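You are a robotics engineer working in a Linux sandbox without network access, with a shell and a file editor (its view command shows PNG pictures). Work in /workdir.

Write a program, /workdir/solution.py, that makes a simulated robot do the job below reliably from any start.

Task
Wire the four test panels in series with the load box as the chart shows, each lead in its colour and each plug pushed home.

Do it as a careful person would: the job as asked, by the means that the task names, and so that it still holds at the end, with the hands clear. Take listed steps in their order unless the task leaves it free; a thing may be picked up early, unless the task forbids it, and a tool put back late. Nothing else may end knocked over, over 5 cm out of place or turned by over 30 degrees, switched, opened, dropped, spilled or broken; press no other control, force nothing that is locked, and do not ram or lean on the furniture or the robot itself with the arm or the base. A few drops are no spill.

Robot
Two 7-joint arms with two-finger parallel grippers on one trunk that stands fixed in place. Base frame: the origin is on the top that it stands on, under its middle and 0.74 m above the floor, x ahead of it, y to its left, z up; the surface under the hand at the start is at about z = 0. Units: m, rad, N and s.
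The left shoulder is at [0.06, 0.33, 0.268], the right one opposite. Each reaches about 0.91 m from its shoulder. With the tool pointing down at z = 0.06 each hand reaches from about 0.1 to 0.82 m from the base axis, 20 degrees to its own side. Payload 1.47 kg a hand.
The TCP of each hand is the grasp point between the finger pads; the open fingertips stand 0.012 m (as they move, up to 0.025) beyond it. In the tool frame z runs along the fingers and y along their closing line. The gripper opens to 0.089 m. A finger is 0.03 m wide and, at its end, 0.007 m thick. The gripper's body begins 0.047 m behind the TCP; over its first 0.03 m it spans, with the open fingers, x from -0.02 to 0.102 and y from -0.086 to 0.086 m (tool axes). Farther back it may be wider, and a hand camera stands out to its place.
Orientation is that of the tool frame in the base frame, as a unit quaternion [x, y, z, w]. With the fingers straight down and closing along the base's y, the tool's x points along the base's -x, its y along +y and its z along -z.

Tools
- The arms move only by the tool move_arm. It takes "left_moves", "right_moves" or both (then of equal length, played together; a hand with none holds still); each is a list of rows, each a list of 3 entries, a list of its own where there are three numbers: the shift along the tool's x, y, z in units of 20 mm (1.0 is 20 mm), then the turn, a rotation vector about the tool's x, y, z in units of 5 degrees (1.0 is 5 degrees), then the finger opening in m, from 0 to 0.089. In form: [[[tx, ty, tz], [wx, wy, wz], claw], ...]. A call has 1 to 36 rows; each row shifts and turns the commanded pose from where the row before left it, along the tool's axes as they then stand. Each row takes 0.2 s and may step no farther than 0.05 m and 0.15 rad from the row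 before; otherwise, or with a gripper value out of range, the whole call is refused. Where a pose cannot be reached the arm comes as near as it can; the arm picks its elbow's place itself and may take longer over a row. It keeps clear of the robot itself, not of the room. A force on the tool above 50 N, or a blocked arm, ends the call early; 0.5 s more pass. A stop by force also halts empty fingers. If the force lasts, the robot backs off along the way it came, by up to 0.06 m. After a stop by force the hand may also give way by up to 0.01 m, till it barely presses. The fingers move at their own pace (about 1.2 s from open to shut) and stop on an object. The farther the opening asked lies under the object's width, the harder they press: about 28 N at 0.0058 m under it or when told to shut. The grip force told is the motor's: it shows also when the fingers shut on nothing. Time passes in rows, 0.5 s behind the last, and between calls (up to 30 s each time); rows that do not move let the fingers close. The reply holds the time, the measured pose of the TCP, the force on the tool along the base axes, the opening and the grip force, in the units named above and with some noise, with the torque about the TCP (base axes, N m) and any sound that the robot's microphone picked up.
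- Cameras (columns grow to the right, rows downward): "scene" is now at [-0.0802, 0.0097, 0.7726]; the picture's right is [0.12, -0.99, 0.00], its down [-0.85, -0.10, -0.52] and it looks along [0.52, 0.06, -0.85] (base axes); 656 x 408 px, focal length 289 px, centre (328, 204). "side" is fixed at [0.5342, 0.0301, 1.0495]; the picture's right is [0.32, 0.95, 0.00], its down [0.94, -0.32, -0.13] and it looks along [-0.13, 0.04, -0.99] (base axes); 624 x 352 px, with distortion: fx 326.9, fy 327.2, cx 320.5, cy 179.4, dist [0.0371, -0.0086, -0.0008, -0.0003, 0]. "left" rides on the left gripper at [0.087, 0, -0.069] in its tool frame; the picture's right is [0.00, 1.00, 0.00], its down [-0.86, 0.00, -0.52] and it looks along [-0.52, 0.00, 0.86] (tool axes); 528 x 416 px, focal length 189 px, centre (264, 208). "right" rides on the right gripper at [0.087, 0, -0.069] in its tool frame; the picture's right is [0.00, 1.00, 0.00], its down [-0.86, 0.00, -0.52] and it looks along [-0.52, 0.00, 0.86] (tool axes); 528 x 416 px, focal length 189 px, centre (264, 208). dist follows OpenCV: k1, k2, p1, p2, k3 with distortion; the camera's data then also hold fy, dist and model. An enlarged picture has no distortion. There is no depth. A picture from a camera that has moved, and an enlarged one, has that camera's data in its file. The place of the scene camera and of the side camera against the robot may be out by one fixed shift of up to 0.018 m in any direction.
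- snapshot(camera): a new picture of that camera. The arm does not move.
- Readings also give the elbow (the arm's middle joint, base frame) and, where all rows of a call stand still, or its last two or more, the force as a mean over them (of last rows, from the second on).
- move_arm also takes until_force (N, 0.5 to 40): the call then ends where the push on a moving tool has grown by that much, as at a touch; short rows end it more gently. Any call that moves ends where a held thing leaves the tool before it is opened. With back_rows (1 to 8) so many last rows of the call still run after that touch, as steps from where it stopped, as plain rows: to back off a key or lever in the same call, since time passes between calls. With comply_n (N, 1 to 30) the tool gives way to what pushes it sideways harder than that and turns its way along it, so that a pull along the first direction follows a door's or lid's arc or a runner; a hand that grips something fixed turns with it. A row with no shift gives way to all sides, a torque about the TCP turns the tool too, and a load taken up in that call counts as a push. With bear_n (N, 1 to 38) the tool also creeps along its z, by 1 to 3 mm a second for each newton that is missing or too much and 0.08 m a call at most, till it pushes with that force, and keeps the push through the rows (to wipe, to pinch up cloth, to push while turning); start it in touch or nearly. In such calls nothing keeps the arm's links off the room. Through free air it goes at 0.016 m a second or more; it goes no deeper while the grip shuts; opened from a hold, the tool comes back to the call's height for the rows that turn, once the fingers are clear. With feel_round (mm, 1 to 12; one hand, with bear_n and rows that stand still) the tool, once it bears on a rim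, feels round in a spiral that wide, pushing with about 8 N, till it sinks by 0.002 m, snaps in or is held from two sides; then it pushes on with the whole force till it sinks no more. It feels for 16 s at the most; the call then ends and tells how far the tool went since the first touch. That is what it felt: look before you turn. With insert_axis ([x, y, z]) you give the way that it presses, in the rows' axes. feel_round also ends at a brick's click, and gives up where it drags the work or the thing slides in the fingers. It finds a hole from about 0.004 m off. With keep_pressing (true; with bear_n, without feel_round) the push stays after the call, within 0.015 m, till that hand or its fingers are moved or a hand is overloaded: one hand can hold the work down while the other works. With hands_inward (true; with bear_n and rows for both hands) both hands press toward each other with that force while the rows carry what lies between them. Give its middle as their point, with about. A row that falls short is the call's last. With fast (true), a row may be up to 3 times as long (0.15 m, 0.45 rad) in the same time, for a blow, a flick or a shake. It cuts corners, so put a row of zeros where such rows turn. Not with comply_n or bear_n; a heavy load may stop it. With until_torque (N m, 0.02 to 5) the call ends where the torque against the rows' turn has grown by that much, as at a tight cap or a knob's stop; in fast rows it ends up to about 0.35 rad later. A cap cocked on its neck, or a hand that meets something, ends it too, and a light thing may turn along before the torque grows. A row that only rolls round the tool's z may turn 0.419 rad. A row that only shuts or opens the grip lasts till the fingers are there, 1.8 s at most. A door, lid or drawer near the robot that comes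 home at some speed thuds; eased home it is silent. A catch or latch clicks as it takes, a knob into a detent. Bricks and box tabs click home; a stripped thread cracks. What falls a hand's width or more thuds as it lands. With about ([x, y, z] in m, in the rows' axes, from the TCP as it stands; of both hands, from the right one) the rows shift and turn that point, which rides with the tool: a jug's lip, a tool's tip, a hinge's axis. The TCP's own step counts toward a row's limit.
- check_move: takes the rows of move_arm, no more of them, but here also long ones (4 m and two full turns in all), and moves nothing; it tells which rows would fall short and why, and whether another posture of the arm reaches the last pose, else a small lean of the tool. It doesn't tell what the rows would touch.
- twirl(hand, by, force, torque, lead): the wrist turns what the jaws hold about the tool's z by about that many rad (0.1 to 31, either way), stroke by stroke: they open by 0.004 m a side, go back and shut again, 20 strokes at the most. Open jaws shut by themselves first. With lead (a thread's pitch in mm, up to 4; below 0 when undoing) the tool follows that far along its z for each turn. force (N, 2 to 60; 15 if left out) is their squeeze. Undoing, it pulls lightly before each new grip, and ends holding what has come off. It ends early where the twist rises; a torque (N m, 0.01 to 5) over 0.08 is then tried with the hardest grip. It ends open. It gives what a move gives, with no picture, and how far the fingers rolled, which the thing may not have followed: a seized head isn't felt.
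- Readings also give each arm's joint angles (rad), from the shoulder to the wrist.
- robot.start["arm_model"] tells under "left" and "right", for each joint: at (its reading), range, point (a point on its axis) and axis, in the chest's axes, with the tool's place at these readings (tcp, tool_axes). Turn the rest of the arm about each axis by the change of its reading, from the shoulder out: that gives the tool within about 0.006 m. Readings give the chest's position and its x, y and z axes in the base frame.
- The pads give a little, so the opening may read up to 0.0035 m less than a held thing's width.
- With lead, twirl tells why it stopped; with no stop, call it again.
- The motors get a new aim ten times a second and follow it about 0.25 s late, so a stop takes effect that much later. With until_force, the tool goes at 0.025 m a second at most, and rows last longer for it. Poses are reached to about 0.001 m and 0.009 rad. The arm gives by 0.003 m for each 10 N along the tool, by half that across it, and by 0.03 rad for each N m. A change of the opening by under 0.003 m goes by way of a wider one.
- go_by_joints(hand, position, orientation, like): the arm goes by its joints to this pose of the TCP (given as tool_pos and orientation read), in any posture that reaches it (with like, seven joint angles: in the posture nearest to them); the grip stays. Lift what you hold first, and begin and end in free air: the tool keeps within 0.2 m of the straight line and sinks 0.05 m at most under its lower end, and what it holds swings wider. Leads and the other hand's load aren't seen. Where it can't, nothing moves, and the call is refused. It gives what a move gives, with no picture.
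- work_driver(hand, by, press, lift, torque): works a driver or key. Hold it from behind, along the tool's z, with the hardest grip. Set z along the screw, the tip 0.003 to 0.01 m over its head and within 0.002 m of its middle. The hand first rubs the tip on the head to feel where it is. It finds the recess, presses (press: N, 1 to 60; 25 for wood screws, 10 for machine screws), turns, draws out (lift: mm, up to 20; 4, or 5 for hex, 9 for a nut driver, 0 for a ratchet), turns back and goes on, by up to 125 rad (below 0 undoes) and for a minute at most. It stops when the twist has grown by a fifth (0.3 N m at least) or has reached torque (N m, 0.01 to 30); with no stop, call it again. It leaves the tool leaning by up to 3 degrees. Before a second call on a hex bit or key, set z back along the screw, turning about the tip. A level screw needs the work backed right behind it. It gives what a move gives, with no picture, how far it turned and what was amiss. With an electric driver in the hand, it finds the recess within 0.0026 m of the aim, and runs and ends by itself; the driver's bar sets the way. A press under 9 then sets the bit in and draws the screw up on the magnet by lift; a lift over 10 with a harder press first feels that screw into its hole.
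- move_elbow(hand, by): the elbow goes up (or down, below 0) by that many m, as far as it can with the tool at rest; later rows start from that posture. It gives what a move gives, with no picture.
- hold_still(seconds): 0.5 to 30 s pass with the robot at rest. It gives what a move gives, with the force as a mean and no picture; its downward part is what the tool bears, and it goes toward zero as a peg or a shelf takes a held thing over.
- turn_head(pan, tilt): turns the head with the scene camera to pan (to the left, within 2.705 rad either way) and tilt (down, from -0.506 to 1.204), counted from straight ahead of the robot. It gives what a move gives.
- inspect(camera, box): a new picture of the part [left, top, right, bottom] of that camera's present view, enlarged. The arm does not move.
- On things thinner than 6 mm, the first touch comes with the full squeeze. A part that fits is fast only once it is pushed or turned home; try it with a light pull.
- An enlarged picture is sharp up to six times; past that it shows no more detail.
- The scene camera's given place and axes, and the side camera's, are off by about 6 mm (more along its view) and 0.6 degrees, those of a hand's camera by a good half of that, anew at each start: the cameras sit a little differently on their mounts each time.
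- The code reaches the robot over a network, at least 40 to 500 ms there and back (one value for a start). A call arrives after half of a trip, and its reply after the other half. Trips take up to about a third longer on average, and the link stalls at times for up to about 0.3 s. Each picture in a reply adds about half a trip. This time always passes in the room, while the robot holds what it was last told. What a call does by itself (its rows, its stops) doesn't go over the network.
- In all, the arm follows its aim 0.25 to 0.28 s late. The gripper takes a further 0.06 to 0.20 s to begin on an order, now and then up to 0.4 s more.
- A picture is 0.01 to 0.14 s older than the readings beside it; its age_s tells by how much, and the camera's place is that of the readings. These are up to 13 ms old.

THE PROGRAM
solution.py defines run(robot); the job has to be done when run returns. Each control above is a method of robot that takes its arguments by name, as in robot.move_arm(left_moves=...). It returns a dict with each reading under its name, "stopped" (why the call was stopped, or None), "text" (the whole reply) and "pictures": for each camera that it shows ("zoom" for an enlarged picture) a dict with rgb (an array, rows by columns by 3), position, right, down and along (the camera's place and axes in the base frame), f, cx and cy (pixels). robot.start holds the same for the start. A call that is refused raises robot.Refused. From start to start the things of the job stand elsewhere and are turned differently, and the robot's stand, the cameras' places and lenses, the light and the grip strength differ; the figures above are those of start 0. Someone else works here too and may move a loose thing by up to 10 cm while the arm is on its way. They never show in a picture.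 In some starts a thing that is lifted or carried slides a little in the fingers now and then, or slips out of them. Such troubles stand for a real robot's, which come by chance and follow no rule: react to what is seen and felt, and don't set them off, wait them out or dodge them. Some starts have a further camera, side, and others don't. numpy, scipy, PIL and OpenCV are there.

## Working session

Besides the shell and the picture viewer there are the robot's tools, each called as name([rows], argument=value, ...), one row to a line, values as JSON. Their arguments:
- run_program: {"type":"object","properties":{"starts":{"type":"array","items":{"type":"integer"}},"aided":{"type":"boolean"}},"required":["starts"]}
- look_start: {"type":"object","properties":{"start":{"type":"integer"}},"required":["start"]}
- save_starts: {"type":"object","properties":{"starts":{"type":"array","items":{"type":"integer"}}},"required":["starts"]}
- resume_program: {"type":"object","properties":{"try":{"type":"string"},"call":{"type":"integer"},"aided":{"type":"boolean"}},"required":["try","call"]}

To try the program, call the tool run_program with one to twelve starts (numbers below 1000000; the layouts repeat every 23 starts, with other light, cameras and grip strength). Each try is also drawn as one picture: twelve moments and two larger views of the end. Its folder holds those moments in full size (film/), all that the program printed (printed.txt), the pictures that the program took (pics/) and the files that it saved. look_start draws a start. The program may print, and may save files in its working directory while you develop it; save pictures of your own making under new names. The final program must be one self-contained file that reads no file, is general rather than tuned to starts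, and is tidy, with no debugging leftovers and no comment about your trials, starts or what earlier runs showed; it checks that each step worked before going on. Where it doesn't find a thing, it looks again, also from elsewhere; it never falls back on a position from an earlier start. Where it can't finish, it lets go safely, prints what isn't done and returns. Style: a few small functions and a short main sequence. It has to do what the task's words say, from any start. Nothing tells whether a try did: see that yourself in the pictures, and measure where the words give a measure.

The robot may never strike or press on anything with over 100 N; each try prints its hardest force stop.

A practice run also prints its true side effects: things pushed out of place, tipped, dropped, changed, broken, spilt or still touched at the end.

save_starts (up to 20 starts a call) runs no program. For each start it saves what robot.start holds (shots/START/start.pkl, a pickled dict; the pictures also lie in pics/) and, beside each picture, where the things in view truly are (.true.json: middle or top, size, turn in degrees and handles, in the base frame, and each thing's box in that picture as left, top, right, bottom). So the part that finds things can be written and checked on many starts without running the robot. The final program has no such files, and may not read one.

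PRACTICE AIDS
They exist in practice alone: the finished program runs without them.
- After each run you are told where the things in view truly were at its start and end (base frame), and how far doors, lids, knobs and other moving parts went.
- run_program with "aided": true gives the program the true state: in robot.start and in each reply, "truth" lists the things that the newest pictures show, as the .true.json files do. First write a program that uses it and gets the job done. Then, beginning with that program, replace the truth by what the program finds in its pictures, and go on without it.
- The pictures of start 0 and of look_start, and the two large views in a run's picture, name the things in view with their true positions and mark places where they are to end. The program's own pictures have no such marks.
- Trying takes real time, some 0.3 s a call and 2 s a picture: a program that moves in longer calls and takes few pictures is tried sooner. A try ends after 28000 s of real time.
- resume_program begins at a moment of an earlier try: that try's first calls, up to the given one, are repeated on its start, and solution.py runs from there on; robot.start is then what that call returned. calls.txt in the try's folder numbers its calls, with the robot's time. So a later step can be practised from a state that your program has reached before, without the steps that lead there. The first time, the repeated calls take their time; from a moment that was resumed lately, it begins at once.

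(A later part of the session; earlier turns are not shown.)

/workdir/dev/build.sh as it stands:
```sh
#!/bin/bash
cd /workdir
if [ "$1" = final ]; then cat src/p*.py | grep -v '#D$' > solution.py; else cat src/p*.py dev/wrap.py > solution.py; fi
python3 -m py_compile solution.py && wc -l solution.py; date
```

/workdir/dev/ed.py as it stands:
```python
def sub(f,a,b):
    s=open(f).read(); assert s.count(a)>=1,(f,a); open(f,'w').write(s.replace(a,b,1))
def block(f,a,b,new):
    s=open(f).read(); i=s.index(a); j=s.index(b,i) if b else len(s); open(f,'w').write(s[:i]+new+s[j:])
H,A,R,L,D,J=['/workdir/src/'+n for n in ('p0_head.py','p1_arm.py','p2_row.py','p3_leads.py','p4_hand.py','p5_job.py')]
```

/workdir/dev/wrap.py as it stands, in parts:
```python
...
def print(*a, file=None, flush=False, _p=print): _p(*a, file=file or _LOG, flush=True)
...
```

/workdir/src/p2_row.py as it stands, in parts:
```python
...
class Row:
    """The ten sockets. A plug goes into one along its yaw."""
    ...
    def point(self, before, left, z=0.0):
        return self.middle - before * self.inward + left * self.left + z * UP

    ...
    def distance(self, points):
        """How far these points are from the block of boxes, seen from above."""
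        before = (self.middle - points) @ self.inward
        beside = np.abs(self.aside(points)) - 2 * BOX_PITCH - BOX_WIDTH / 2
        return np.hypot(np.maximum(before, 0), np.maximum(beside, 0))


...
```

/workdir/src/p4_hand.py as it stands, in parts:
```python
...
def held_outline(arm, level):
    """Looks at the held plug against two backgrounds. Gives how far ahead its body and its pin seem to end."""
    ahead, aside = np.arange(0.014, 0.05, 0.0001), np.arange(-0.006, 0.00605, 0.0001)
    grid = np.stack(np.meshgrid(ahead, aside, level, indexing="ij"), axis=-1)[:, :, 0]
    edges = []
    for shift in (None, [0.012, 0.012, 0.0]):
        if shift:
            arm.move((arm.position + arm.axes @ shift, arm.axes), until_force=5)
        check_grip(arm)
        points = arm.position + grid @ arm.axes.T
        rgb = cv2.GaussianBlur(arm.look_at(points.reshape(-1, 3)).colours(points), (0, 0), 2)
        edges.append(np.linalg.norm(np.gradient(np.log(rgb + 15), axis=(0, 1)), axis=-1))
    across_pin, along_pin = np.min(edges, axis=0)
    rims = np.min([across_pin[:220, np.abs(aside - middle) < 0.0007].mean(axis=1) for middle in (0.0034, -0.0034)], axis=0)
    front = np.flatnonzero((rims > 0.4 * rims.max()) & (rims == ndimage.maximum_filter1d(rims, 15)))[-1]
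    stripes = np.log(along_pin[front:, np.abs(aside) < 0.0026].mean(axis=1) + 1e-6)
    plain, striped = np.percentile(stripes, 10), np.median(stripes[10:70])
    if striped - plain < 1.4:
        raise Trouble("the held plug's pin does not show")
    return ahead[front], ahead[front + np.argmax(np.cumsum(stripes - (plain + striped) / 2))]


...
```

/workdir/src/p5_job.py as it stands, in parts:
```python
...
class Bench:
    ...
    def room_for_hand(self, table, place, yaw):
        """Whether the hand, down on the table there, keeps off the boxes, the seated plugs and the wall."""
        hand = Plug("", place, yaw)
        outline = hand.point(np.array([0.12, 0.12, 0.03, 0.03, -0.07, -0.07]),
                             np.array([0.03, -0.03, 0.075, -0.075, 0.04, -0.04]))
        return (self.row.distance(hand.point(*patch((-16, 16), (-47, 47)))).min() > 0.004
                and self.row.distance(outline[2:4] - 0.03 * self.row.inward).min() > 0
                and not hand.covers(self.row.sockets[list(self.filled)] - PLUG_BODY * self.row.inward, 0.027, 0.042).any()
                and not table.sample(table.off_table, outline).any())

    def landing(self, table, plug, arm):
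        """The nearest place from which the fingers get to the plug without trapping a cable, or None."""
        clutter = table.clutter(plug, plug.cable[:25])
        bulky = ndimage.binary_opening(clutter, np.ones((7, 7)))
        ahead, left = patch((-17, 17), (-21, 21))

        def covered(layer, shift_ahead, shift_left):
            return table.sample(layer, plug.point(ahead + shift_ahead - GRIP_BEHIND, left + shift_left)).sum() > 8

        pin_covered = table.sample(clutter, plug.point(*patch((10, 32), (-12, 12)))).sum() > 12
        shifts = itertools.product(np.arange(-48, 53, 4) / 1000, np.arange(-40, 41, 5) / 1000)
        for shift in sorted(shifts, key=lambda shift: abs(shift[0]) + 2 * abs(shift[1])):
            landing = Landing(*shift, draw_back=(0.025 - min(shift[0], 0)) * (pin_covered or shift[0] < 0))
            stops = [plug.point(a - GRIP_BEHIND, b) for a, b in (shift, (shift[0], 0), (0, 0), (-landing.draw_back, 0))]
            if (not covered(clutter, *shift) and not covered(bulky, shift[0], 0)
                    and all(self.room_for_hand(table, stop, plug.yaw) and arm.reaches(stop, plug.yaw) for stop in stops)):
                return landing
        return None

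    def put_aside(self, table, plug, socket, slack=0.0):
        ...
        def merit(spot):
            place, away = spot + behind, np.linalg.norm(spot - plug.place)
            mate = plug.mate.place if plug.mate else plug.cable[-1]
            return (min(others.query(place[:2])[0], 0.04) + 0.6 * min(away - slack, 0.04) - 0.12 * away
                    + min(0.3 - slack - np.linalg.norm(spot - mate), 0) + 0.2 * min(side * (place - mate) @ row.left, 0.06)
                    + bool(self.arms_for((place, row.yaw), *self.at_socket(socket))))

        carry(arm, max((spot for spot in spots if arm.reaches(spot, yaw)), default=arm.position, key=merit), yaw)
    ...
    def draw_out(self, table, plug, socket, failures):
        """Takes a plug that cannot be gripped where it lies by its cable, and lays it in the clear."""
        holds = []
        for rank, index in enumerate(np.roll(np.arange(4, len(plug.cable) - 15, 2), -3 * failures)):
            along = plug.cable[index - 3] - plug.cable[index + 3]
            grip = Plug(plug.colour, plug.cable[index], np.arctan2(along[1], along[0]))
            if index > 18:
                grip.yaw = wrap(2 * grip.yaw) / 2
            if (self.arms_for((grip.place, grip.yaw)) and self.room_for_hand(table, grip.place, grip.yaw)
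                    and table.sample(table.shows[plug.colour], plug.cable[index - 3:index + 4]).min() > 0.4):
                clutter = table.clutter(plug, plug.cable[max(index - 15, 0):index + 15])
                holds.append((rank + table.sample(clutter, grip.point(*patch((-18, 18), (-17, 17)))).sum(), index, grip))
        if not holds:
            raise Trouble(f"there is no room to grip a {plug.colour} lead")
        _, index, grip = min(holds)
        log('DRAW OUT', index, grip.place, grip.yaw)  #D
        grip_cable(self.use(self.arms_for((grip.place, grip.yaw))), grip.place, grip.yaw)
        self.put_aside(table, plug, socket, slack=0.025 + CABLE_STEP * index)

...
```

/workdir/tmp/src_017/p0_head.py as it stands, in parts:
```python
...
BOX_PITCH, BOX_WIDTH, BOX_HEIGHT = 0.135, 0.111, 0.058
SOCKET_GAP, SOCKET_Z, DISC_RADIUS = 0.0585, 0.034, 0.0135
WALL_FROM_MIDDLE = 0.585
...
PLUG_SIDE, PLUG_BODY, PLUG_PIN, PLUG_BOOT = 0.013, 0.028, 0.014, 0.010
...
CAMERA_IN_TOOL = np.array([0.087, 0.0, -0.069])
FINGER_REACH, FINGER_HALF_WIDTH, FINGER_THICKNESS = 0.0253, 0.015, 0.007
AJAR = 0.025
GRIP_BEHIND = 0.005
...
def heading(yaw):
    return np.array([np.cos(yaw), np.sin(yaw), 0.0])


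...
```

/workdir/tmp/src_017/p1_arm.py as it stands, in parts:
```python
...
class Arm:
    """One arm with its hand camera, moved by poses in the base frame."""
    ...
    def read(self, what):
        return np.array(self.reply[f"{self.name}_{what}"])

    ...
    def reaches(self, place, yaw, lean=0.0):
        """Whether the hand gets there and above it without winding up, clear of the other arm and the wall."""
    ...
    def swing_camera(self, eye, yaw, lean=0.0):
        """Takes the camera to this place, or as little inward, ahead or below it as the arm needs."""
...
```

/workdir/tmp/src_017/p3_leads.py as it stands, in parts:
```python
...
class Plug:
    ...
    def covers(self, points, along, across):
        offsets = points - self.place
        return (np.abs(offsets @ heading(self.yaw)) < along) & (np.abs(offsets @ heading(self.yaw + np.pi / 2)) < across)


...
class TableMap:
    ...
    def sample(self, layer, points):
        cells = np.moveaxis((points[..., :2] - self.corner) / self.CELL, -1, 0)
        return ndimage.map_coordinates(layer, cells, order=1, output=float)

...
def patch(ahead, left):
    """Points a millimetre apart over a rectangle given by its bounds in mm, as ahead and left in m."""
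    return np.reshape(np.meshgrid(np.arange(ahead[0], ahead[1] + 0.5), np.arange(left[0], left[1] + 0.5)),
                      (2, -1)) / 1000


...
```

```bash
cd /workdir && python3 - <<'E'
exec(open('/workdir/dev/ed.py').read())
sub(H,"FINGER_REACH, FINGER_HALF_WIDTH, FINGER_THICKNESS = 0.0253, 0.015, 0.007\nAJAR = 0.025","FINGER_REACH, AJAR = 0.0253, 0.025")
sub(L,'''        offsets = points - self.place
        return (np.abs(offsets @ heading(self.yaw)) < along) & (np.abs(offsets @ heading(self.yaw + np.pi / 2)) < across)
''','''        ahead, left = ((points - self.place) @ heading(self.yaw + turn) for turn in (0, np.pi / 2))
        return (np.abs(ahead) < along) & (np.abs(left) < across)
''')
sub(D,'''    rims = np.min([across_pin[:220, np.abs(aside - middle) < 0.0007].mean(axis=1) for middle in (0.0034, -0.0034)], axis=0)
''','''    rims = np.minimum(*(across_pin[:220, np.abs(aside - side * 0.0034) < 0.0007].mean(axis=1) for side in (1, -1)))
''')
sub(J,'''        return (self.row.distance(hand.point(*patch((-16, 16), (-47, 47)))).min() > 0.004''','''        seated = self.row.sockets[list(self.filled)] - PLUG_BODY * self.row.inward
        return (self.row.distance(hand.point(*patch((-16, 16), (-47, 47)))).min() > 0.004''')
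sub(J,"hand.covers(self.row.sockets[list(self.filled)] - PLUG_BODY * self.row.inward, 0.027, 0.042)","hand.covers(seated, 0.027, 0.042)")
sub(J,'''                    and all(self.room_for_hand(table, stop, plug.yaw) and arm.reaches(stop, plug.yaw) for stop in stops)):''','''                    and all(arm.reaches(stop, plug.yaw) for stop in stops)
                    and all(self.room_for_hand(table, stop, plug.yaw) for stop in stops)):''')
sub(J,'''                    + min(0.3 - slack - np.linalg.norm(spot - mate), 0) + 0.2 * min(side * (place - mate) @ row.left, 0.06)
''','''                    + min(0.3 - slack - np.linalg.norm(spot - mate), 0)
                    + 0.2 * min(side * (place - mate) @ row.left, 0.06)
''')
sub(J,'''                holds.append((rank + table.sample(clutter, grip.point(*patch((-18, 18), (-17, 17)))).sum(), index, grip))
''','''                crowding = table.sample(clutter, grip.point(*patch((-18, 18), (-17, 17)))).sum()
                holds.append((rank + crowding, index, grip))
''')
s=open(J).read().rstrip('\n')+'\n'; open(J,'w').write(s)
E
cat > tmp/t5.py <<'E'
exec(open('/workdir/dev/off.py').read())
import types
for face in (0.318,0.368,0.418,0.468,0.518):
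  for mid in (-0.152,-0.102,-0.052,-0.002,0.098,0.148):
    row=Row(np.array([face,mid+0.02925,0.034])+np.outer(BOX_PITCH*np.arange(2,-3,-1),[0,1,0]))
    arms=[Arm(types.SimpleNamespace(start={}),n) for n in ('left','right')]
    for a in arms: a.wall_y=mid+WALL_FROM_MIDDLE; a.swing=lambda *x:None
    c=lambda *poses:'-LRB'[sum((i+1)*all(a.reaches(*p) for p in poses) for i,a in enumerate(arms))]
    s=''.join(c(*[(row.before(k,g),0) for g in (-PLUG_PIN,0.024)]) for k in range(10))
    v=''
    for a in arms:
        for turn, lean, before, aside, z in [(90, 0, 0.16, 0.28, 0.28), (90, 0, 0.10, 0.17, 0.22), (0, 35, 0.11, 0.0, 0.26),(-90, 30, 0.11, 0.03, 0.25), (-90, 0, 0.16, -0.02, 0.28)]:
            try: a.swing_camera(row.point(before, SOCKET_GAP / 2 + a.side * aside, z), a.side * np.radians(turn), np.radians(lean)); v+='v'
            except Trouble: v+='-'
    print(face,mid,s,v,*[''.join(c((row.point(b,y),0)) for y in np.arange(0.48,-0.49,-0.03)) for b in (0.0,0.08,0.14,0.2)])
E
python3 tmp/t5.py
```

```text
0.318 -0.152 RRRRBBBRRR vvvvvvvvvv --RRRRRRRRRRBBBBBBBBBRRRRRRRRRRRR --RRRRRRRRRRRBBBBBBBL----RRRRRRRR -----RRRRRRRRRBBBL---------RRRRRR ------RRRRRRRRBBL-----------RRRRR
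0.318 -0.102 RRRBBBBBRR vvvvvvvvvv LLLRRRRRRRRBBBBBBBBBBBBRRRRRRRRRR ---RRRRRRRRRRBBBBBBBBBL---RRRRRRR ------RRRRRRRRBBBBBL---------RRRR --------RRRRRRBBBBL-----------RRR
0.318 -0.052 RRRBBBBBBR vvvvvvvvvv LLLLLBBBBBBBBBBBBBBBBBBBBRRRRRRRR -----RRRRRRRBBBBBBBBBBBBL---RRRRR --------RRRRRRBBBBBBB----------RR ---------RRRRRBBBBBB------------R
0.318 -0.002 -RBBBBBBBR vvvvvvvvvv LLLLLLLBBBBBBBBBBBBBBBBBBBRRRRRRR L------RRRRBBBBBBBBBBBBBBL----RRR ----------RRRRBBBBBBBBL---------R -----------RRRRBBBBBBL-----------
0.318 0.098 --RBBBBBBB vvvvvvvvvv LLLLLLLLLLBBBBBBBBBBBBBBBBBBBBRRR LLLL------RRRBBBBBBBBBBBBBBBBL--- LL-----------RRBBBBBBBBBBB------- LL------------RRBBBBBBBBB--------
0.318 0.148 L--RBBBBBB vvvvvvv-vv LLLLLLLLLLLLBBBBBBBBBBBBBBBBBBBRR LLLLLL------RRRBBBBBBBBBBBBBBBL-- LLLL-----------RRBBBBBBBBBBL----- LLL-------------RRBBBBBBBBL------
0.368 -0.152 RRRBBBBRRR vvvvvvvvvv --RRRRRRRRRBBBBBBBBBBRRRRRRRRRRRR --RRRRRRRRRRRBBBBBBBBRRRRRRRRRRRR --RRRRRRRRRRRBBBBBBLL----RRRRRRRR -----RRRRRRRRRBBBL----------RRRRR
0.368 -0.102 RRBBBBBBRR vvvvvvvvvv LLLBRRRRBBBBBBBBBBBBBBBRRRRRRRRRR LLLRRRRRRRRRBBBBBBBBBBBRRRRRRRRRR ----RRRRRRRRRBBBBBBBBL-----RRRRRR -------RRRRRRRBBBBBL---------RRRR
0.368 -0.052 BBBBBBBBBR vvvvvvvvvv LLLLLBBBBBBBBBBBBBBBBBBBRRRRRRRRR LLLLLBBRRRBBBBBBBBBBBBBBBRRRRRRRR -----RRRRRRRRBBBBBBBBBBL-----RRRR --------RRRRRRBBBBBBB----------RR
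0.368 -0.002 LBBBBBBBBR vvvvvvvvvv LLLLLLLBBBBBBBBBBBBBBBBBBBRRRRRRR LLLLLLLBBBBBBBBBBBBBBBBBBBRRRRRRR -------RRRRRBBBBBBBBBBBBLL----RRR ----------RRRRBBBBBBBBL----------
0.368 0.098 LLBBBBBBBB vvvvvvvvvv LLLLLLLLLLBBBBBBBBBBBBBBBBBBBRRRR LLLLLLLLLLBBBBBBBBBBBBBBBBBBBBRRR LLLL------RRRRBBBBBBBBBBBBBBL---- LL-----------RRBBBBBBBBBBB-------
0.368 0.148 LLLBBBBBBB vvvvvvvvvv LLLLLLLLLLLLBBBBBBBBBBBBBBBBBBBRR LLLLLLLLLLLLBBBBBBBBBBBBBBBBBBBRR LLLLL-------RRRBBBBBBBBBBBBBBLL-- LLLL-----------RRBBBBBBBBBBL-----
0.418 -0.152 RRBBBBBRRR vvvvvvvvvv ---RRRRRRBBBBBBBBBBBRRRRRRRRRRRRR --RRRRRRRRRRBBBBBBBBBRRRRRRRRRRRR --RRRRRRRRRRRBBBBBBBBRRRRRRRRRRRR ---RRRRRRRRRRRBBBBBL------RRRRRRR
0.418 -0.102 RRBBBBBBRR vvvvvvvvvv LLLLBBBBBBBBBBBBBBBBBBRRRRRRRRRRR LLLRRRRRRRBBBBBBBBBBBBBRRRRRRRRRR ---RRRRRRRRRBBBBBBBBBBBRRRRRRRRRR -----RRRRRRRRBBBBBBBBL------RRRRR
0.418 -0.052 BBBBBBBBRR vvvvvvvvvv LLLLLLBBBBBBBBBBBBBBBBBRRRRRRRRRR LLLLLBBBBBBBBBBBBBBBBBBBBRRRRRRRR LL---RBRRRRBBBBBBBBBBBBBBRRRRRRRR ------RRRRRRRBBBBBBBBBL------RRRR
0.418 -0.002 LBBBBBBBBR vvvvvvvvvv LLLLLLLLBBBBBBBBBBBBBBBBBRRRRRRRR LLLLLLLBBBBBBBBBBBBBBBBBBBRRRRRRR LLLL---BBBBBBBBBBBBBBBBBBBRRRRRRR --------RRRRBBBBBBBBBBBBL------RR
0.418 0.098 LLBBBBBBBB vvvvvvvvvv LLLLLLLLLLLBBBBBBBBBBBBBBBBBRRRRR LLLLLLLLLLBBBBBBBBBBBBBBBBBBBBRRR LLLLLLL---RBBBBBBBBBBBBBBBBBBBRRR LLL--------RRRBBBBBBBBBBBBBL-----
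0.418 0.148 LLLBBBBBBB vvvvvvvvvv LLLLLLLLLLLLLBBBBBBBBBBBBBBBBBRRR LLLLLLLLLLLLBBBBBBBBBBBBBBBBBBBRR LLLLLLLLL---BBBBBBBBBBBBBBBBBBBRR LLLLL--------RRRBBBBBBBBBBBBBL---
0.468 -0.152 RRBBBBRRRR vvvvvvvvvv ----RRRRBBBBBBBBBBBRRRRRRRRRRRRRR --RRRRRRRRBBBBBBBBBBBRRRRRRRRRRRR --RRRRRRRRRRBBBBBBBBBRRRRRRRRRRRR --RRRRRRRRRRRBBBBBBBBRRRRRRRRRRRR
0.468 -0.102 BBBBBBBRRR vvvvvvvvvv LLLLLBBBBBBBBBBBBBBBBRRRRRRRRRRRR LLLLBBBBBBBBBBBBBBBBBBRRRRRRRRRRR LLLRRRRRRRBBBBBBBBBBBBBRRRRRRRRRR ---RRRRRRRRRBBBBBBBBBBBRRRRRRRRRR
0.468 -0.052 LBBBBBBBRR vvvvvvvvvv LLLLLLLBBBBBBBBBBBBBBBRRRRRRRRRRR LLLLLBBBBBBBBBBBBBBBBBBBRRRRRRRRR LLLLLBBBBBBBBBBBBBBBBBBBBRRRRRRRR L----RRRRRRBBBBBBBBBBBBBBRRRRRRRR
0.468 -0.002 LBBBBBBBRR vvvvvvvvvv LLLLLLLLLBBBBBBBBBBBBBBBRRRRRRRRR LLLLLLLBBBBBBBBBBBBBBBBBBBRRRRRRR LLLLLLLBBBBBBBBBBBBBBBBBBBRRRRRRR LLL----RBBBBBBBBBBBBBBBBBBRRRRRRR
0.468 0.098 LLLBBBBBBB vvvvvvvvvv LLLLLLLLLLLLBBBBBBBBBBBBBBBRRRRRR LLLLLLLLLLBBBBBBBBBBBBBBBBBBBRRRR LLLLLLLLLLBBBBBBBBBBBBBBBBBBBBRRR LLLLLL----RRBBBBBBBBBBBBBBBBBBRRR
0.468 0.148 LLLLBBBBBB vvvvvvvvvv LLLLLLLLLLLLLLBBBBBBBBBBBBBBBRRRR LLLLLLLLLLLLBBBBBBBBBBBBBBBBBBBRR LLLLLLLLLLLLBBBBBBBBBBBBBBBBBBBRR LLLLLLLL----RBBBBBBBBBBBBBBBBBBRR
0.518 -0.152 RBBBBBRRRR vvvvvvvvvv -----RRBBBBBBBBBBBRRRRRRRRRRRRRRR ---RRRRRRBBBBBBBBBBBRRRRRRRRRRRRR --RRRRRRRRRBBBBBBBBBBRRRRRRRRRRRR --RRRRRRRRRRBBBBBBBBBRRRRRRRRRRRR
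0.518 -0.102 BBBBBBRRRR vvvvvvvvvv LLLLLLLBBBBBBBBBBBBRRRRRRRRRRRRRR LLLLLBBBBBBBBBBBBBBBBRRRRRRRRRRRR LLLLRRRBBBBBBBBBBBBBBBBRRRRRRRRRR LLLRRRRRRRRBBBBBBBBBBBBRRRRRRRRRR
0.518 -0.052 LBBBBBBRRR vvvvvvvvvv LLLLLLLLBBBBBBBBBBBBBRRRRRRRRRRRR LLLLLLBBBBBBBBBBBBBBBBBRRRRRRRRRR LLLLLBBBBBBBBBBBBBBBBBBBRRRRRRRRR LLLLLBBBBBBBBBBBBBBBBBBBBRRRRRRRR
0.518 -0.002 LLBBBBBBRR vvvvvvvvvv LLLLLLLLLLBBBBBBBBBBBBBRRRRRRRRRR LLLLLLLLBBBBBBBBBBBBBBBBBRRRRRRRR LLLLLLLBBBBBBBBBBBBBBBBBBBRRRRRRR LLLLLLLBBBBBBBBBBBBBBBBBBBRRRRRRR
0.518 0.098 LLLBBBBBBB vvvvvvvvvv LLLLLLLLLLLLLBBBBBBBBBBBBBRRRRRRR LLLLLLLLLLLBBBBBBBBBBBBBBBBBRRRRR LLLLLLLLLLBBBBBBBBBBBBBBBBBBBRRRR LLLLLLLLLLBBBBBBBBBBBBBBBBBBBBRRR
0.518 0.148 LLLLBBBBBB vvvvvvvvvv LLLLLLLLLLLLLLLBBBBBBBBBBBBBRRRRR LLLLLLLLLLLLLBBBBBBBBBBBBBBBBBRRR LLLLLLLLLLLLBBBBBBBBBBBBBBBBBBBRR LLLLLLLLLLLLBBBBBBBBBBBBBBBBBBBRR
```

```bash
cd /workdir && dev/build.sh
```

```text
1152 solution.py
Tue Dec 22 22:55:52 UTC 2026
```

run_program(starts=[138,140,145,147,148,149,151,152,154,155,157,160])

```text
start 138: the program ran to its end; ended at 707 s after 357 calls; force stops 0; side effects: none; picture: runs/021_start138/film.png
truly, at the start (base frame, m): red lead middle [0.327, 0.492, 0.003]; red plug middle [0.457, 0.488, 0.007], turned -119.0 degrees; red plug middle [0.399, 0.383, 0.007], turned -119.0 degrees; blue lead middle [0.246, 0.163, 0.003]; blue plug middle [0.377, 0.165, 0.007], turned -116.0 degrees; blue plug middle [0.324, 0.058, 0.007], turned -116.0 degrees; blue lead middle [0.292, 0.078, 0.004]; blue plug middle [0.416, 0.112, 0.007], turned -101.0 degrees; blue plug middle [0.394, -0.006, 0.007], turned -103.0 degrees; blue lead middle [0.236, -0.159, 0.003]; blue plug middle [0.346, -0.08, 0.007], turned -78.0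 degrees; blue plug middle [0.357, -0.2, 0.007], turned -84.0 degrees; black lead middle [0.253, -0.163, 0.005]; black plug middle [0.379, -0.155, 0.007], turned -113.0 degrees; black plug middle [0.34, -0.263, 0.007], turned -115.0 degrees
truly, at the end (base frame, m): red lead middle [0.359, 0.212, 0.019]; red plug middle [0.456, 0.347, 0.034], turned -90.0 degrees; red plug middle [0.456, 0.077, 0.034], turned -91.0 degrees; blue lead middle [0.354, 0.236, 0.02]; blue plug middle [0.456, 0.289, 0.034], turned -90.0 degrees; blue plug middle [0.456, 0.212, 0.034], turned -89.0 degrees; blue lead middle [0.355, 0.067, 0.015]; blue plug middle [0.456, 0.154, 0.034], turned -90.0 degrees; blue plug middle [0.456, -0.058, 0.034], turned -90.0 degrees; blue lead middle [0.341, -0.15, 0.015]; blue plug middle [0.456, -0.116, 0.034], turned -90.0 degrees; blue plug middle [0.456, -0.193, 0.034], turned -90.0 degrees; black lead middle [0.359, -0.116, 0.021]; black plug middle [0.456, 0.019, 0.034], turned -90.0 degrees; black plug middle [0.456, -0.251, 0.034], turned -90.0 degrees

start 140: the program ran to its end; ended at 1133 s after 514 calls; force stops 0; side effects: none; picture: runs/021_start140/film.png
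truly, at the start (base frame, m): red lead middle [0.221, 0.425, 0.003]; red plug middle [0.35, 0.445, 0.007], turned -108.0 degrees; red plug middle [0.312, 0.332, 0.007], turned -108.0 degrees; blue lead middle [0.159, 0.163, 0.003]; blue plug middle [0.279, 0.216, 0.007], turned -93.0 degrees; blue plug middle [0.272, 0.096, 0.007], turned -93.0 degrees; blue lead middle [0.177, 0.024, 0.003]; blue plug middle [0.306, 0.049, 0.007], turned -106.0 degrees; blue plug middle [0.27, -0.066, 0.007], turned -101.0 degrees; blue lead middle [0.153, -0.079, 0.004]; blue plug middle [0.255, 0.0, 0.007], turned -81.0 degrees; blue plug middle [0.279, -0.119, 0.007], turned -79.0 degrees; black lead middle [0.24, -0.436, 0.003]; black plug middle [0.321, -0.333, 0.007], turned -65.0 degrees; black plug middle [0.37, -0.442, 0.007], turned -65.0 degrees
truly, at the end (base frame, m): red lead middle [0.26, 0.163, 0.02]; red plug middle [0.356, 0.297, 0.034], turned -90.0 degrees; red plug middle [0.356, 0.027, 0.034], turned -90.0 degrees; blue lead middle [0.241, 0.197, 0.015]; blue plug middle [0.356, 0.239, 0.034], turned -90.0 degrees; blue plug middle [0.356, 0.162, 0.034], turned -90.0 degrees; blue lead middle [0.249, -0.001, 0.014]; blue plug middle [0.356, 0.104, 0.034], turned -90.0 degrees; blue plug middle [0.356, -0.108, 0.034], turned -90.0 degrees; blue lead middle [0.241, -0.202, 0.015]; blue plug middle [0.356, -0.166, 0.034], turned -90.0 degrees; blue plug middle [0.356, -0.243, 0.034], turned -90.0 degrees; black lead middle [0.259, -0.166, 0.021]; black plug middle [0.356, -0.031, 0.034], turned -89.0 degrees; black plug middle [0.356, -0.301, 0.034], turned -90.0 degrees

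start 145: the program ran to its end; ended at 1135 s after 456 calls; force stops 0; side effects: none; picture: runs/021_start145/film.png
truly, at the start (base frame, m): red lead middle [0.305, 0.271, 0.003]; red plug middle [0.418, 0.336, 0.007], turned -87.0 degrees; red plug middle [0.424, 0.216, 0.007], turned -87.0 degrees; blue lead middle [0.225, 0.0, 0.005]; blue plug middle [0.319, 0.072, 0.007], turned -82.0 degrees; blue plug middle [0.36, -0.025, 0.007], turned -80.0 degrees; blue lead middle [0.272, -0.017, 0.003]; blue plug middle [0.403, 0.018, 0.007], turned -103.0 degrees; blue plug middle [0.368, -0.093, 0.007], turned -96.0 degrees; blue lead middle [0.232, -0.13, 0.003]; blue plug middle [0.362, -0.148, 0.007], turned -122.0 degrees; blue plug middle [0.294, -0.245, 0.007], turned -126.0 degrees; black lead middle [0.304, -0.401, 0.003]; black plug middle [0.425, -0.351, 0.007], turned -95.0 degrees; black plug middle [0.415, -0.471, 0.007], turned -95.0 degrees
truly, at the end (base frame, m): red lead middle [0.361, 0.111, 0.016]; red plug middle [0.456, 0.247, 0.034], turned -90.0 degrees; red plug middle [0.456, -0.023, 0.034], turned -90.0 degrees; blue lead middle [0.341, 0.149, 0.016]; blue plug middle [0.456, 0.189, 0.034], turned -90.0 degrees; blue plug middle [0.456, 0.112, 0.034], turned -90.0 degrees; blue lead middle [0.358, -0.06, 0.018]; blue plug middle [0.456, 0.054, 0.034], turned -90.0 degrees; blue plug middle [0.456, -0.158, 0.034], turned -89.0 degrees; blue lead middle [0.368, -0.198, 0.022]; blue plug middle [0.455, -0.216, 0.034], turned -90.0 degrees; blue plug middle [0.455, -0.293, 0.034], turned -91.0 degrees; black lead middle [0.361, -0.212, 0.016]; black plug middle [0.456, -0.081, 0.034], turned -90.0 degrees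; black plug middle [0.456, -0.351, 0.034], turned -90.0 degrees

start 147: the program ran to its end; ended at 831 s after 358 calls; force stops 0; side effects: none; picture: runs/021_start147/film.png
truly, at the start (base frame, m): red lead middle [0.201, 0.22, 0.003]; red plug middle [0.316, 0.28, 0.007], turned -90.0 degrees; red plug middle [0.317, 0.16, 0.007], turned -90.0 degrees; blue lead middle [0.28, 0.036, 0.005]; blue plug middle [0.38, 0.118, 0.007], turned -82.0 degrees; blue plug middle [0.406, -0.003, 0.007], turned -77.0 degrees; blue lead middle [0.268, 0.057, 0.003]; blue plug middle [0.397, 0.052, 0.007], turned -118.0 degrees; blue plug middle [0.339, -0.054, 0.007], turned -124.0 degrees; blue lead middle [0.271, -0.17, 0.003]; blue plug middle [0.381, -0.1, 0.007], turned -84.0 degrees; blue plug middle [0.392, -0.219, 0.007], turned -84.0 degrees; black lead middle [0.341, -0.36, 0.003]; black plug middle [0.472, -0.353, 0.007], turned -114.0 degrees; black plug middle [0.423, -0.463, 0.007], turned -114.0 degrees
truly, at the end (base frame, m): red lead middle [0.359, 0.161, 0.021]; red plug middle [0.456, 0.297, 0.034], turned -90.0 degrees; red plug middle [0.456, 0.027, 0.034], turned -90.0 degrees; blue lead middle [0.356, 0.16, 0.018]; blue plug middle [0.456, 0.239, 0.034], turned -90.0 degrees; blue plug middle [0.456, 0.162, 0.034], turned -89.0 degrees; blue lead middle [0.35, 0.003, 0.016]; blue plug middle [0.456, 0.104, 0.034], turned -90.0 degrees; blue plug middle [0.456, -0.108, 0.034], turned -90.0 degrees; blue lead middle [0.341, -0.202, 0.015]; blue plug middle [0.456, -0.166, 0.034], turned -90.0 degrees; blue plug middle [0.456, -0.243, 0.034], turned -90.0 degrees; black lead middle [0.359, -0.166, 0.021]; black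 plug middle [0.456, -0.031, 0.034], turned -90.0 degrees; black plug middle [0.456, -0.301, 0.034], turned -90.0 degrees

start 148: the program ran to its end; ended at 889 s after 390 calls; force stops 0; side effects: none; picture: runs/021_start148/film.png
truly, at the start (base frame, m): red lead middle [0.217, 0.466, 0.003]; red plug middle [0.338, 0.516, 0.007], turned -95.0 degrees; red plug middle [0.327, 0.396, 0.007], turned -95.0 degrees; blue lead middle [0.133, 0.186, 0.003]; blue plug middle [0.248, 0.248, 0.007], turned -89.0 degrees; blue plug middle [0.251, 0.128, 0.007], turned -89.0 degrees; blue lead middle [0.245, 0.125, 0.005]; blue plug middle [0.375, 0.157, 0.007], turned -110.0 degrees; blue plug middle [0.334, 0.044, 0.007], turned -110.0 degrees; blue lead middle [0.177, -0.041, 0.003]; blue plug middle [0.247, 0.07, 0.007], turned -60.0 degrees; blue plug middle [0.308, -0.034, 0.007], turned -60.0 degrees; black lead middle [0.241, -0.207, 0.003]; black plug middle [0.331, -0.113, 0.007], turned -71.0 degrees; black plug middle [0.37, -0.226, 0.007], turned -71.0 degrees
truly, at the end (base frame, m): red lead middle [0.309, 0.261, 0.022]; red plug middle [0.406, 0.397, 0.034], turned -90.0 degrees; red plug middle [0.406, 0.127, 0.034], turned -90.0 degrees; blue lead middle [0.298, 0.273, 0.016]; blue plug middle [0.406, 0.339, 0.034], turned -90.0 degrees; blue plug middle [0.406, 0.262, 0.034], turned -90.0 degrees; blue lead middle [0.306, 0.116, 0.016]; blue plug middle [0.406, 0.204, 0.034], turned -90.0 degrees; blue plug middle [0.406, -0.008, 0.034], turned -90.0 degrees; blue lead middle [0.305, -0.11, 0.018]; blue plug middle [0.406, -0.066, 0.034], turned -90.0 degrees; blue plug middle [0.406, -0.143, 0.034], turned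 -90.0 degrees; black lead middle [0.309, -0.07, 0.019]; black plug middle [0.406, 0.069, 0.034], turned -89.0 degrees; black plug middle [0.406, -0.201, 0.034], turned -90.0 degrees

start 149: the program ran to its end; ended at 833 s after 392 calls; force stops 0; side effects: none; picture: runs/021_start149/film.png
truly, at the start (base frame, m): red lead middle [0.19, 0.045, 0.003]; red plug middle [0.249, 0.162, 0.007], turned -54.0 degrees; red plug middle [0.316, 0.069, 0.007], turned -52.0 degrees; blue lead middle [0.263, -0.001, 0.004]; blue plug middle [0.394, 0.006, 0.007], turned -114.0 degrees; blue plug middle [0.332, -0.121, 0.007], turned -128.0 degrees; blue lead middle [0.274, -0.133, 0.003]; blue plug middle [0.381, -0.057, 0.007], turned -83.0 degrees; blue plug middle [0.396, -0.177, 0.007], turned -82.0 degrees; blue lead middle [0.244, -0.297, 0.003]; blue plug middle [0.347, -0.217, 0.007], turned -80.0 degrees; blue plug middle [0.369, -0.335, 0.007], turned -80.0 degrees; black lead middle [0.301, -0.508, 0.003]; black plug middle [0.396, -0.419, 0.007], turned -74.0 degrees; black plug middle [0.429, -0.534, 0.007], turned -74.0 degrees
truly, at the end (base frame, m): red lead middle [0.36, 0.064, 0.019]; red plug middle [0.456, 0.197, 0.034], turned -90.0 degrees; red plug middle [0.456, -0.073, 0.034], turned -90.0 degrees; blue lead middle [0.341, 0.101, 0.016]; blue plug middle [0.456, 0.139, 0.034], turned -90.0 degrees; blue plug middle [0.456, 0.062, 0.034], turned -90.0 degrees; blue lead middle [0.35, -0.101, 0.015]; blue plug middle [0.456, 0.004, 0.034], turned -90.0 degrees; blue plug middle [0.456, -0.208, 0.034], turned -90.0 degrees; blue lead middle [0.341, -0.301, 0.015]; blue plug middle [0.456, -0.266, 0.034],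 turned -90.0 degrees; blue plug middle [0.456, -0.343, 0.034], turned -90.0 degrees; black lead middle [0.359, -0.266, 0.021]; black plug middle [0.456, -0.131, 0.034], turned -90.0 degrees; black plug middle [0.456, -0.401, 0.034], turned -90.0 degrees

start 151: the program ran to its end; ended at 918 s after 397 calls; force stops 0; side effects: none; picture: runs/021_start151/film.png
truly, at the start (base frame, m): red lead middle [0.261, 0.297, 0.003]; red plug middle [0.392, 0.289, 0.007], turned -121.0 degrees; red plug middle [0.329, 0.186, 0.007], turned -122.0 degrees; blue lead middle [0.298, 0.151, 0.003]; blue plug middle [0.403, 0.228, 0.007], turned -81.0 degrees; blue plug middle [0.421, 0.109, 0.007], turned -81.0 degrees; blue lead middle [0.242, -0.005, 0.004]; blue plug middle [0.361, 0.048, 0.007], turned -93.0 degrees; blue plug middle [0.354, -0.072, 0.007], turned -93.0 degrees; blue lead middle [0.296, -0.083, 0.003]; blue plug middle [0.405, -0.011, 0.007], turned -84.0 degrees; blue plug middle [0.418, -0.13, 0.007], turned -84.0 degrees; black lead middle [0.291, -0.331, 0.003]; black plug middle [0.406, -0.269, 0.007], turned -89.0 degrees; black plug middle [0.409, -0.389, 0.007], turned -89.0 degrees
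truly, at the end (base frame, m): red lead middle [0.359, 0.161, 0.021]; red plug middle [0.456, 0.297, 0.034], turned -90.0 degrees; red plug middle [0.456, 0.027, 0.034], turned -90.0 degrees; blue lead middle [0.341, 0.197, 0.015]; blue plug middle [0.456, 0.239, 0.034], turned -90.0 degrees; blue plug middle [0.456, 0.162, 0.034], turned -90.0 degrees; blue lead middle [0.349, 0.001, 0.016]; blue plug middle [0.456, 0.104, 0.034], turned -90.0 degrees; blue plug middle [0.456, -0.108, 0.034], turned -90.0 degrees; blue lead middle [0.341, -0.2, 0.015]; blue plug middle [0.456, -0.166, 0.034], turned -90.0 degrees; blue plug middle [0.456, -0.243, 0.034], turned -90.0 degrees; black lead middle [0.359, -0.166, 0.021]; black plug middle [0.456, -0.031, 0.034], turned -90.0 degrees; black plug middle [0.456, -0.301, 0.034], turned -90.0 degrees

start 152: the program ran to its end; ended at 810 s after 369 calls; force stops 0; side effects: none; picture: runs/021_start152/film.png
truly, at the start (base frame, m): red lead middle [0.247, 0.315, 0.003]; red plug middle [0.376, 0.295, 0.007], turned -126.0 degrees; red plug middle [0.305, 0.198, 0.007], turned -127.0 degrees; blue lead middle [0.295, 0.164, 0.003]; blue plug middle [0.384, 0.229, 0.007], turned -73.0 degrees; blue plug middle [0.419, 0.114, 0.007], turned -73.0 degrees; blue lead middle [0.277, -0.125, 0.004]; blue plug middle [0.377, -0.042, 0.007], turned -77.0 degrees; blue plug middle [0.403, -0.159, 0.007], turned -77.0 degrees; blue lead middle [0.298, -0.177, 0.003]; blue plug middle [0.415, -0.119, 0.007], turned -90.0 degrees; blue plug middle [0.414, -0.239, 0.007], turned -90.0 degrees; black lead middle [0.267, -0.371, 0.003]; black plug middle [0.362, -0.281, 0.007], turned -73.0 degrees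; black plug middle [0.396, -0.396, 0.007], turned -73.0 degrees
truly, at the end (base frame, m): red lead middle [0.359, 0.161, 0.02]; red plug middle [0.456, 0.297, 0.034], turned -90.0 degrees; red plug middle [0.456, 0.027, 0.034], turned -90.0 degrees; blue lead middle [0.351, 0.222, 0.016]; blue plug middle [0.456, 0.239, 0.034], turned -90.0 degrees; blue plug middle [0.456, 0.162, 0.034], turned -90.0 degrees; blue lead middle [0.349, -0.003, 0.016]; blue plug middle [0.456, 0.104, 0.034], turned -90.0 degrees; blue plug middle [0.456, -0.108, 0.034], turned -90.0 degrees; blue lead middle [0.383, -0.156, 0.026]; blue plug middle [0.455, -0.166, 0.034], turned -90.0 degrees; blue plug middle [0.456, -0.243, 0.034], turned -90.0 degrees; black lead middle [0.36, -0.165, 0.019]; black plug middle [0.456, -0.031, 0.034], turned -90.0 degrees; black plug middle [0.456, -0.301, 0.034], turned -90.0 degrees

start 154: the program ran to its end; ended at 612 s after 320 calls; force stops 0; side effects: none; picture: runs/021_start154/film.png
truly, at the start (base frame, m): red lead middle [0.303, 0.415, 0.003]; red plug middle [0.432, 0.434, 0.007], turned -109.0 degrees; red plug middle [0.394, 0.321, 0.007], turned -109.0 degrees; blue lead middle [0.289, 0.165, 0.003]; blue plug middle [0.42, 0.161, 0.007], turned -119.0 degrees; blue plug middle [0.361, 0.056, 0.007], turned -119.0 degrees; blue lead middle [0.253, 0.033, 0.004]; blue plug middle [0.361, 0.108, 0.007], turned -82.0 degrees; blue plug middle [0.375, -0.013, 0.007], turned -83.0 degrees; blue lead middle [0.219, -0.12, 0.003]; blue plug middle [0.332, -0.054, 0.007], turned -87.0 degrees; blue plug middle [0.338, -0.174, 0.007], turned -87.0 degrees; black lead middle [0.311, -0.318, 0.003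]; black plug middle [0.418, -0.244, 0.007], turned -83.0 degrees; black plug middle [0.434, -0.363, 0.007], turned -83.0 degrees
truly, at the end (base frame, m): red lead middle [0.359, 0.211, 0.022]; red plug middle [0.456, 0.347, 0.034], turned -90.0 degrees; red plug middle [0.456, 0.077, 0.034], turned -90.0 degrees; blue lead middle [0.349, 0.222, 0.016]; blue plug middle [0.456, 0.289, 0.034], turned -90.0 degrees; blue plug middle [0.456, 0.212, 0.034], turned -90.0 degrees; blue lead middle [0.355, 0.068, 0.017]; blue plug middle [0.456, 0.154, 0.034], turned -90.0 degrees; blue plug middle [0.456, -0.058, 0.034], turned -90.0 degrees; blue lead middle [0.341, -0.151, 0.015]; blue plug middle [0.456, -0.116, 0.034], turned -90.0 degrees; blue plug middle [0.456, -0.193, 0.034], turned -90.0 degrees; black lead middle [0.359, -0.116, 0.021]; black plug middle [0.456, 0.019, 0.034], turned -90.0 degrees; black plug middle [0.456, -0.251, 0.034], turned -90.0 degrees

start 155: the program ran to its end; ended at 788 s after 385 calls; force stops 0; side effects: none; picture: runs/021_start155/film.png
truly, at the start (base frame, m): red lead middle [0.238, 0.077, 0.003]; red plug middle [0.327, 0.166, 0.007], turned -80.0 degrees; red plug middle [0.37, 0.052, 0.007], turned -71.0 degrees; blue lead middle [0.19, 0.043, 0.004]; blue plug middle [0.289, 0.112, 0.007], turned -86.0 degrees; blue plug middle [0.32, 0.009, 0.007], turned -81.0 degrees; blue lead middle [0.193, -0.108, 0.003]; blue plug middle [0.311, -0.052, 0.007], turned -92.0 degrees; blue plug middle [0.307, -0.171, 0.007], turned -92.0 degrees; blue lead middle [0.141, -0.188, 0.004]; blue plug middle [0.247, -0.108, 0.007], turned -80.0 degrees; blue plug middle [0.265, -0.228, 0.007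], turned -80.0 degrees; black lead middle [0.192, -0.451, 0.003]; black plug middle [0.294, -0.37, 0.007], turned -79.0 degrees; black plug middle [0.317, -0.487, 0.007], turned -79.0 degrees
truly, at the end (base frame, m): red lead middle [0.31, 0.061, 0.019]; red plug middle [0.406, 0.197, 0.034], turned -90.0 degrees; red plug middle [0.406, -0.073, 0.034], turned -90.0 degrees; blue lead middle [0.291, 0.1, 0.016]; blue plug middle [0.406, 0.139, 0.034], turned -90.0 degrees; blue plug middle [0.406, 0.062, 0.034], turned -90.0 degrees; blue lead middle [0.299, -0.102, 0.015]; blue plug middle [0.406, 0.004, 0.034], turned -90.0 degrees; blue plug middle [0.406, -0.208, 0.034], turned -90.0 degrees; blue lead middle [0.293, -0.312, 0.013]; blue plug middle [0.406, -0.266, 0.034], turned -90.0 degrees; blue plug middle [0.406, -0.343, 0.034], turned -90.0 degrees; black lead middle [0.31, -0.266, 0.02]; black plug middle [0.406, -0.131, 0.034], turned -90.0 degrees; black plug middle [0.406, -0.401, 0.034], turned -90.0 degrees

start 157: the program ran to its end; ended at 757 s after 349 calls; force stops 0; side effects: none; picture: runs/021_start157/film.png
truly, at the start (base frame, m): red lead middle [0.279, 0.483, 0.003]; red plug middle [0.406, 0.515, 0.007], turned -103.0 degrees; red plug middle [0.378, 0.398, 0.007], turned -103.0 degrees; blue lead middle [0.194, 0.144, 0.004]; blue plug middle [0.282, 0.239, 0.007], turned -69.0 degrees; blue plug middle [0.325, 0.128, 0.007], turned -74.0 degrees; blue lead middle [0.267, 0.13, 0.003]; blue plug middle [0.385, 0.188, 0.007], turned -91.0 degrees; blue plug middle [0.381, 0.068, 0.007], turned -89.0 degrees; blue lead middle [0.214, -0.01, 0.003]; blue plug middle [0.343, 0.009, 0.007],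 turned -109.0 degrees; blue plug middle [0.304, -0.105, 0.007], turned -109.0 degrees; black lead middle [0.266, -0.176, 0.003]; black plug middle [0.383, -0.114, 0.007], turned -90.0 degrees; black plug middle [0.382, -0.234, 0.007], turned -90.0 degrees
truly, at the end (base frame, m): red lead middle [0.36, 0.261, 0.016]; red plug middle [0.456, 0.397, 0.034], turned -90.0 degrees; red plug middle [0.456, 0.127, 0.034], turned -90.0 degrees; blue lead middle [0.341, 0.299, 0.016]; blue plug middle [0.456, 0.339, 0.034], turned -90.0 degrees; blue plug middle [0.456, 0.262, 0.034], turned -90.0 degrees; blue lead middle [0.349, 0.099, 0.015]; blue plug middle [0.456, 0.204, 0.034], turned -90.0 degrees; blue plug middle [0.456, -0.008, 0.034], turned -90.0 degrees; blue lead middle [0.341, -0.102, 0.015]; blue plug middle [0.456, -0.066, 0.034], turned -90.0 degrees; blue plug middle [0.456, -0.143, 0.034], turned -90.0 degrees; black lead middle [0.359, -0.067, 0.021]; black plug middle [0.456, 0.069, 0.034], turned -90.0 degrees; black plug middle [0.456, -0.201, 0.034], turned -90.0 degrees

start 160: the program ran to its end; ended at 689 s after 336 calls; force stops 0; side effects: none; picture: runs/021_start160/film.png
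truly, at the start (base frame, m): red lead middle [0.28, 0.278, 0.003]; red plug middle [0.337, 0.396, 0.007], turned -53.0 degrees; red plug middle [0.409, 0.3, 0.007], turned -53.0 degrees; blue lead middle [0.214, 0.064, 0.003]; blue plug middle [0.326, 0.14, 0.007], turned -83.0 degrees; blue plug middle [0.33, 0.017, 0.007], turned -77.0 degrees; blue lead middle [0.239, -0.02, 0.004]; blue plug middle [0.357, 0.063, 0.007], turned -75.0 degrees; blue plug middle [0.342, -0.042, 0.007], turned -64.0 degrees; blue lead middle [0.27, -0.133, 0.004]; blue plug middle [0.386, -0.109, 0.007], turned -113.0 degrees; blue plug middle [0.374, -0.226, 0.007], turned -110.0 degrees; black lead middle [0.273, -0.364, 0.003]; black plug middle [0.382, -0.292, 0.007], turned -83.0 degrees; black plug middle [0.395, -0.411, 0.007], turned -83.0 degrees
truly, at the end (base frame, m): red lead middle [0.359, 0.161, 0.021]; red plug middle [0.456, 0.297, 0.034], turned -90.0 degrees; red plug middle [0.456, 0.027, 0.034], turned -90.0 degrees; blue lead middle [0.341, 0.196, 0.015]; blue plug middle [0.456, 0.239, 0.034], turned -90.0 degrees; blue plug middle [0.456, 0.162, 0.034], turned -90.0 degrees; blue lead middle [0.353, -0.018, 0.015]; blue plug middle [0.456, 0.104, 0.034], turned -90.0 degrees; blue plug middle [0.456, -0.108, 0.034], turned -90.0 degrees; blue lead middle [0.352, -0.173, 0.015]; blue plug middle [0.455, -0.166, 0.034], turned -90.0 degrees; blue plug middle [0.456, -0.243, 0.034], turned -90.0 degrees; black lead middle [0.359, -0.165, 0.02]; black plug middle [0.456, -0.031, 0.034], turned -90.0 degrees; black plug middle [0.456, -0.301, 0.034], turned -90.0 degrees
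```

```bash
cd /workdir && python3 dev/sum.py 021 2>&1 | cut -c1-260 | head -150
```

```text
138 ends: calls 357 real 1546 cpu 182 F22 ey0.40 out (-0.4, 0.4) MAKE WAY [36, 52]
140 ends: calls 514 real 2036 cpu 263 F21 ey0.50 out (-0.6, 0.2) there is no room to grip a blue plug [42, 47, 78]; there is no room to grip a red plug [208, 340, 345]; DRAW OUT [211, 369, 409]; LEANT [219, 220, 224, 225, 226]+26; a lead got caught or slipped 
145 ends: calls 456 real 2120 cpu 293 F21 ey0.51 out (-0.7, 0.3) MAKE WAY [32]; DRAW OUT [173, 192, 211, 233, 257]+1; the fingers did not get hold of one cabl [198]; a lead got caught or slipped out while i [219, 243, 265]
147 ends: calls 358 real 1673 cpu 184 F22 ey0.44 out (-0.3, 0.4) MAKE WAY [32, 46]; DRAW OUT [256]
148 ends: calls 390 real 1786 cpu 205 F22 ey0.50 out (-0.7, 0.8) MAKE WAY [36, 50]; there is no room to grip a blue plug [92, 97]
149 ends: calls 392 real 1686 cpu 186 F21 ey0.39 out (-0.7, 1.2) MAKE WAY [32, 54]; REPUSH [346]
151 ends: calls 397 real 1762 cpu 246 F23 ey0.45 out (-1.2, 0.4) MAKE WAY [32, 46, 65]; a blue plug is no longer where it was se [187]; DRAW OUT [197]
152 ends: calls 369 real 1627 cpu 188 F21 ey0.43 out (-0.2, 0.5) MAKE WAY [32, 48]
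154 ends: calls 320 real 1345 cpu 165 F21 ey0.41 out (-0.6, 0.4) 
155 ends: calls 385 real 1628 cpu 188 F21 ey0.43 out (-1.2, -0.1) MAKE WAY [32, 52, 74]
157 ends: calls 349 real 1566 cpu 187 F21 ey0.44 out (-1.0, 0.4) MAKE WAY [36, 51]; there is no room to grip a blue plug [72]
160 ends: calls 336 real 1532 cpu 190 F21 ey0.43 out (-0.8, 0.1) the fingers met something on their way t [136]; DRAW OUT [143]
```

```bash
cd /workdir && ls && cat dev/build.sh && wc -l src/*.py
```

```text
__pycache__
dev
pics
runs
shots
solution.py
src
start0
tmp
#!/bin/bash
cd /workdir
if [ "$1" = final ]; then cat src/p*.py | grep -v '#D$' > solution.py; else cat src/p*.py dev/wrap.py > solution.py; fi
python3 -m py_compile solution.py && wc -l solution.py; date
   56 src/p0_head.py
  173 src/p1_arm.py
  150 src/p2_row.py
  187 src/p3_leads.py
  169 src/p4_hand.py
  332 src/p5_job.py
 1067 total
```

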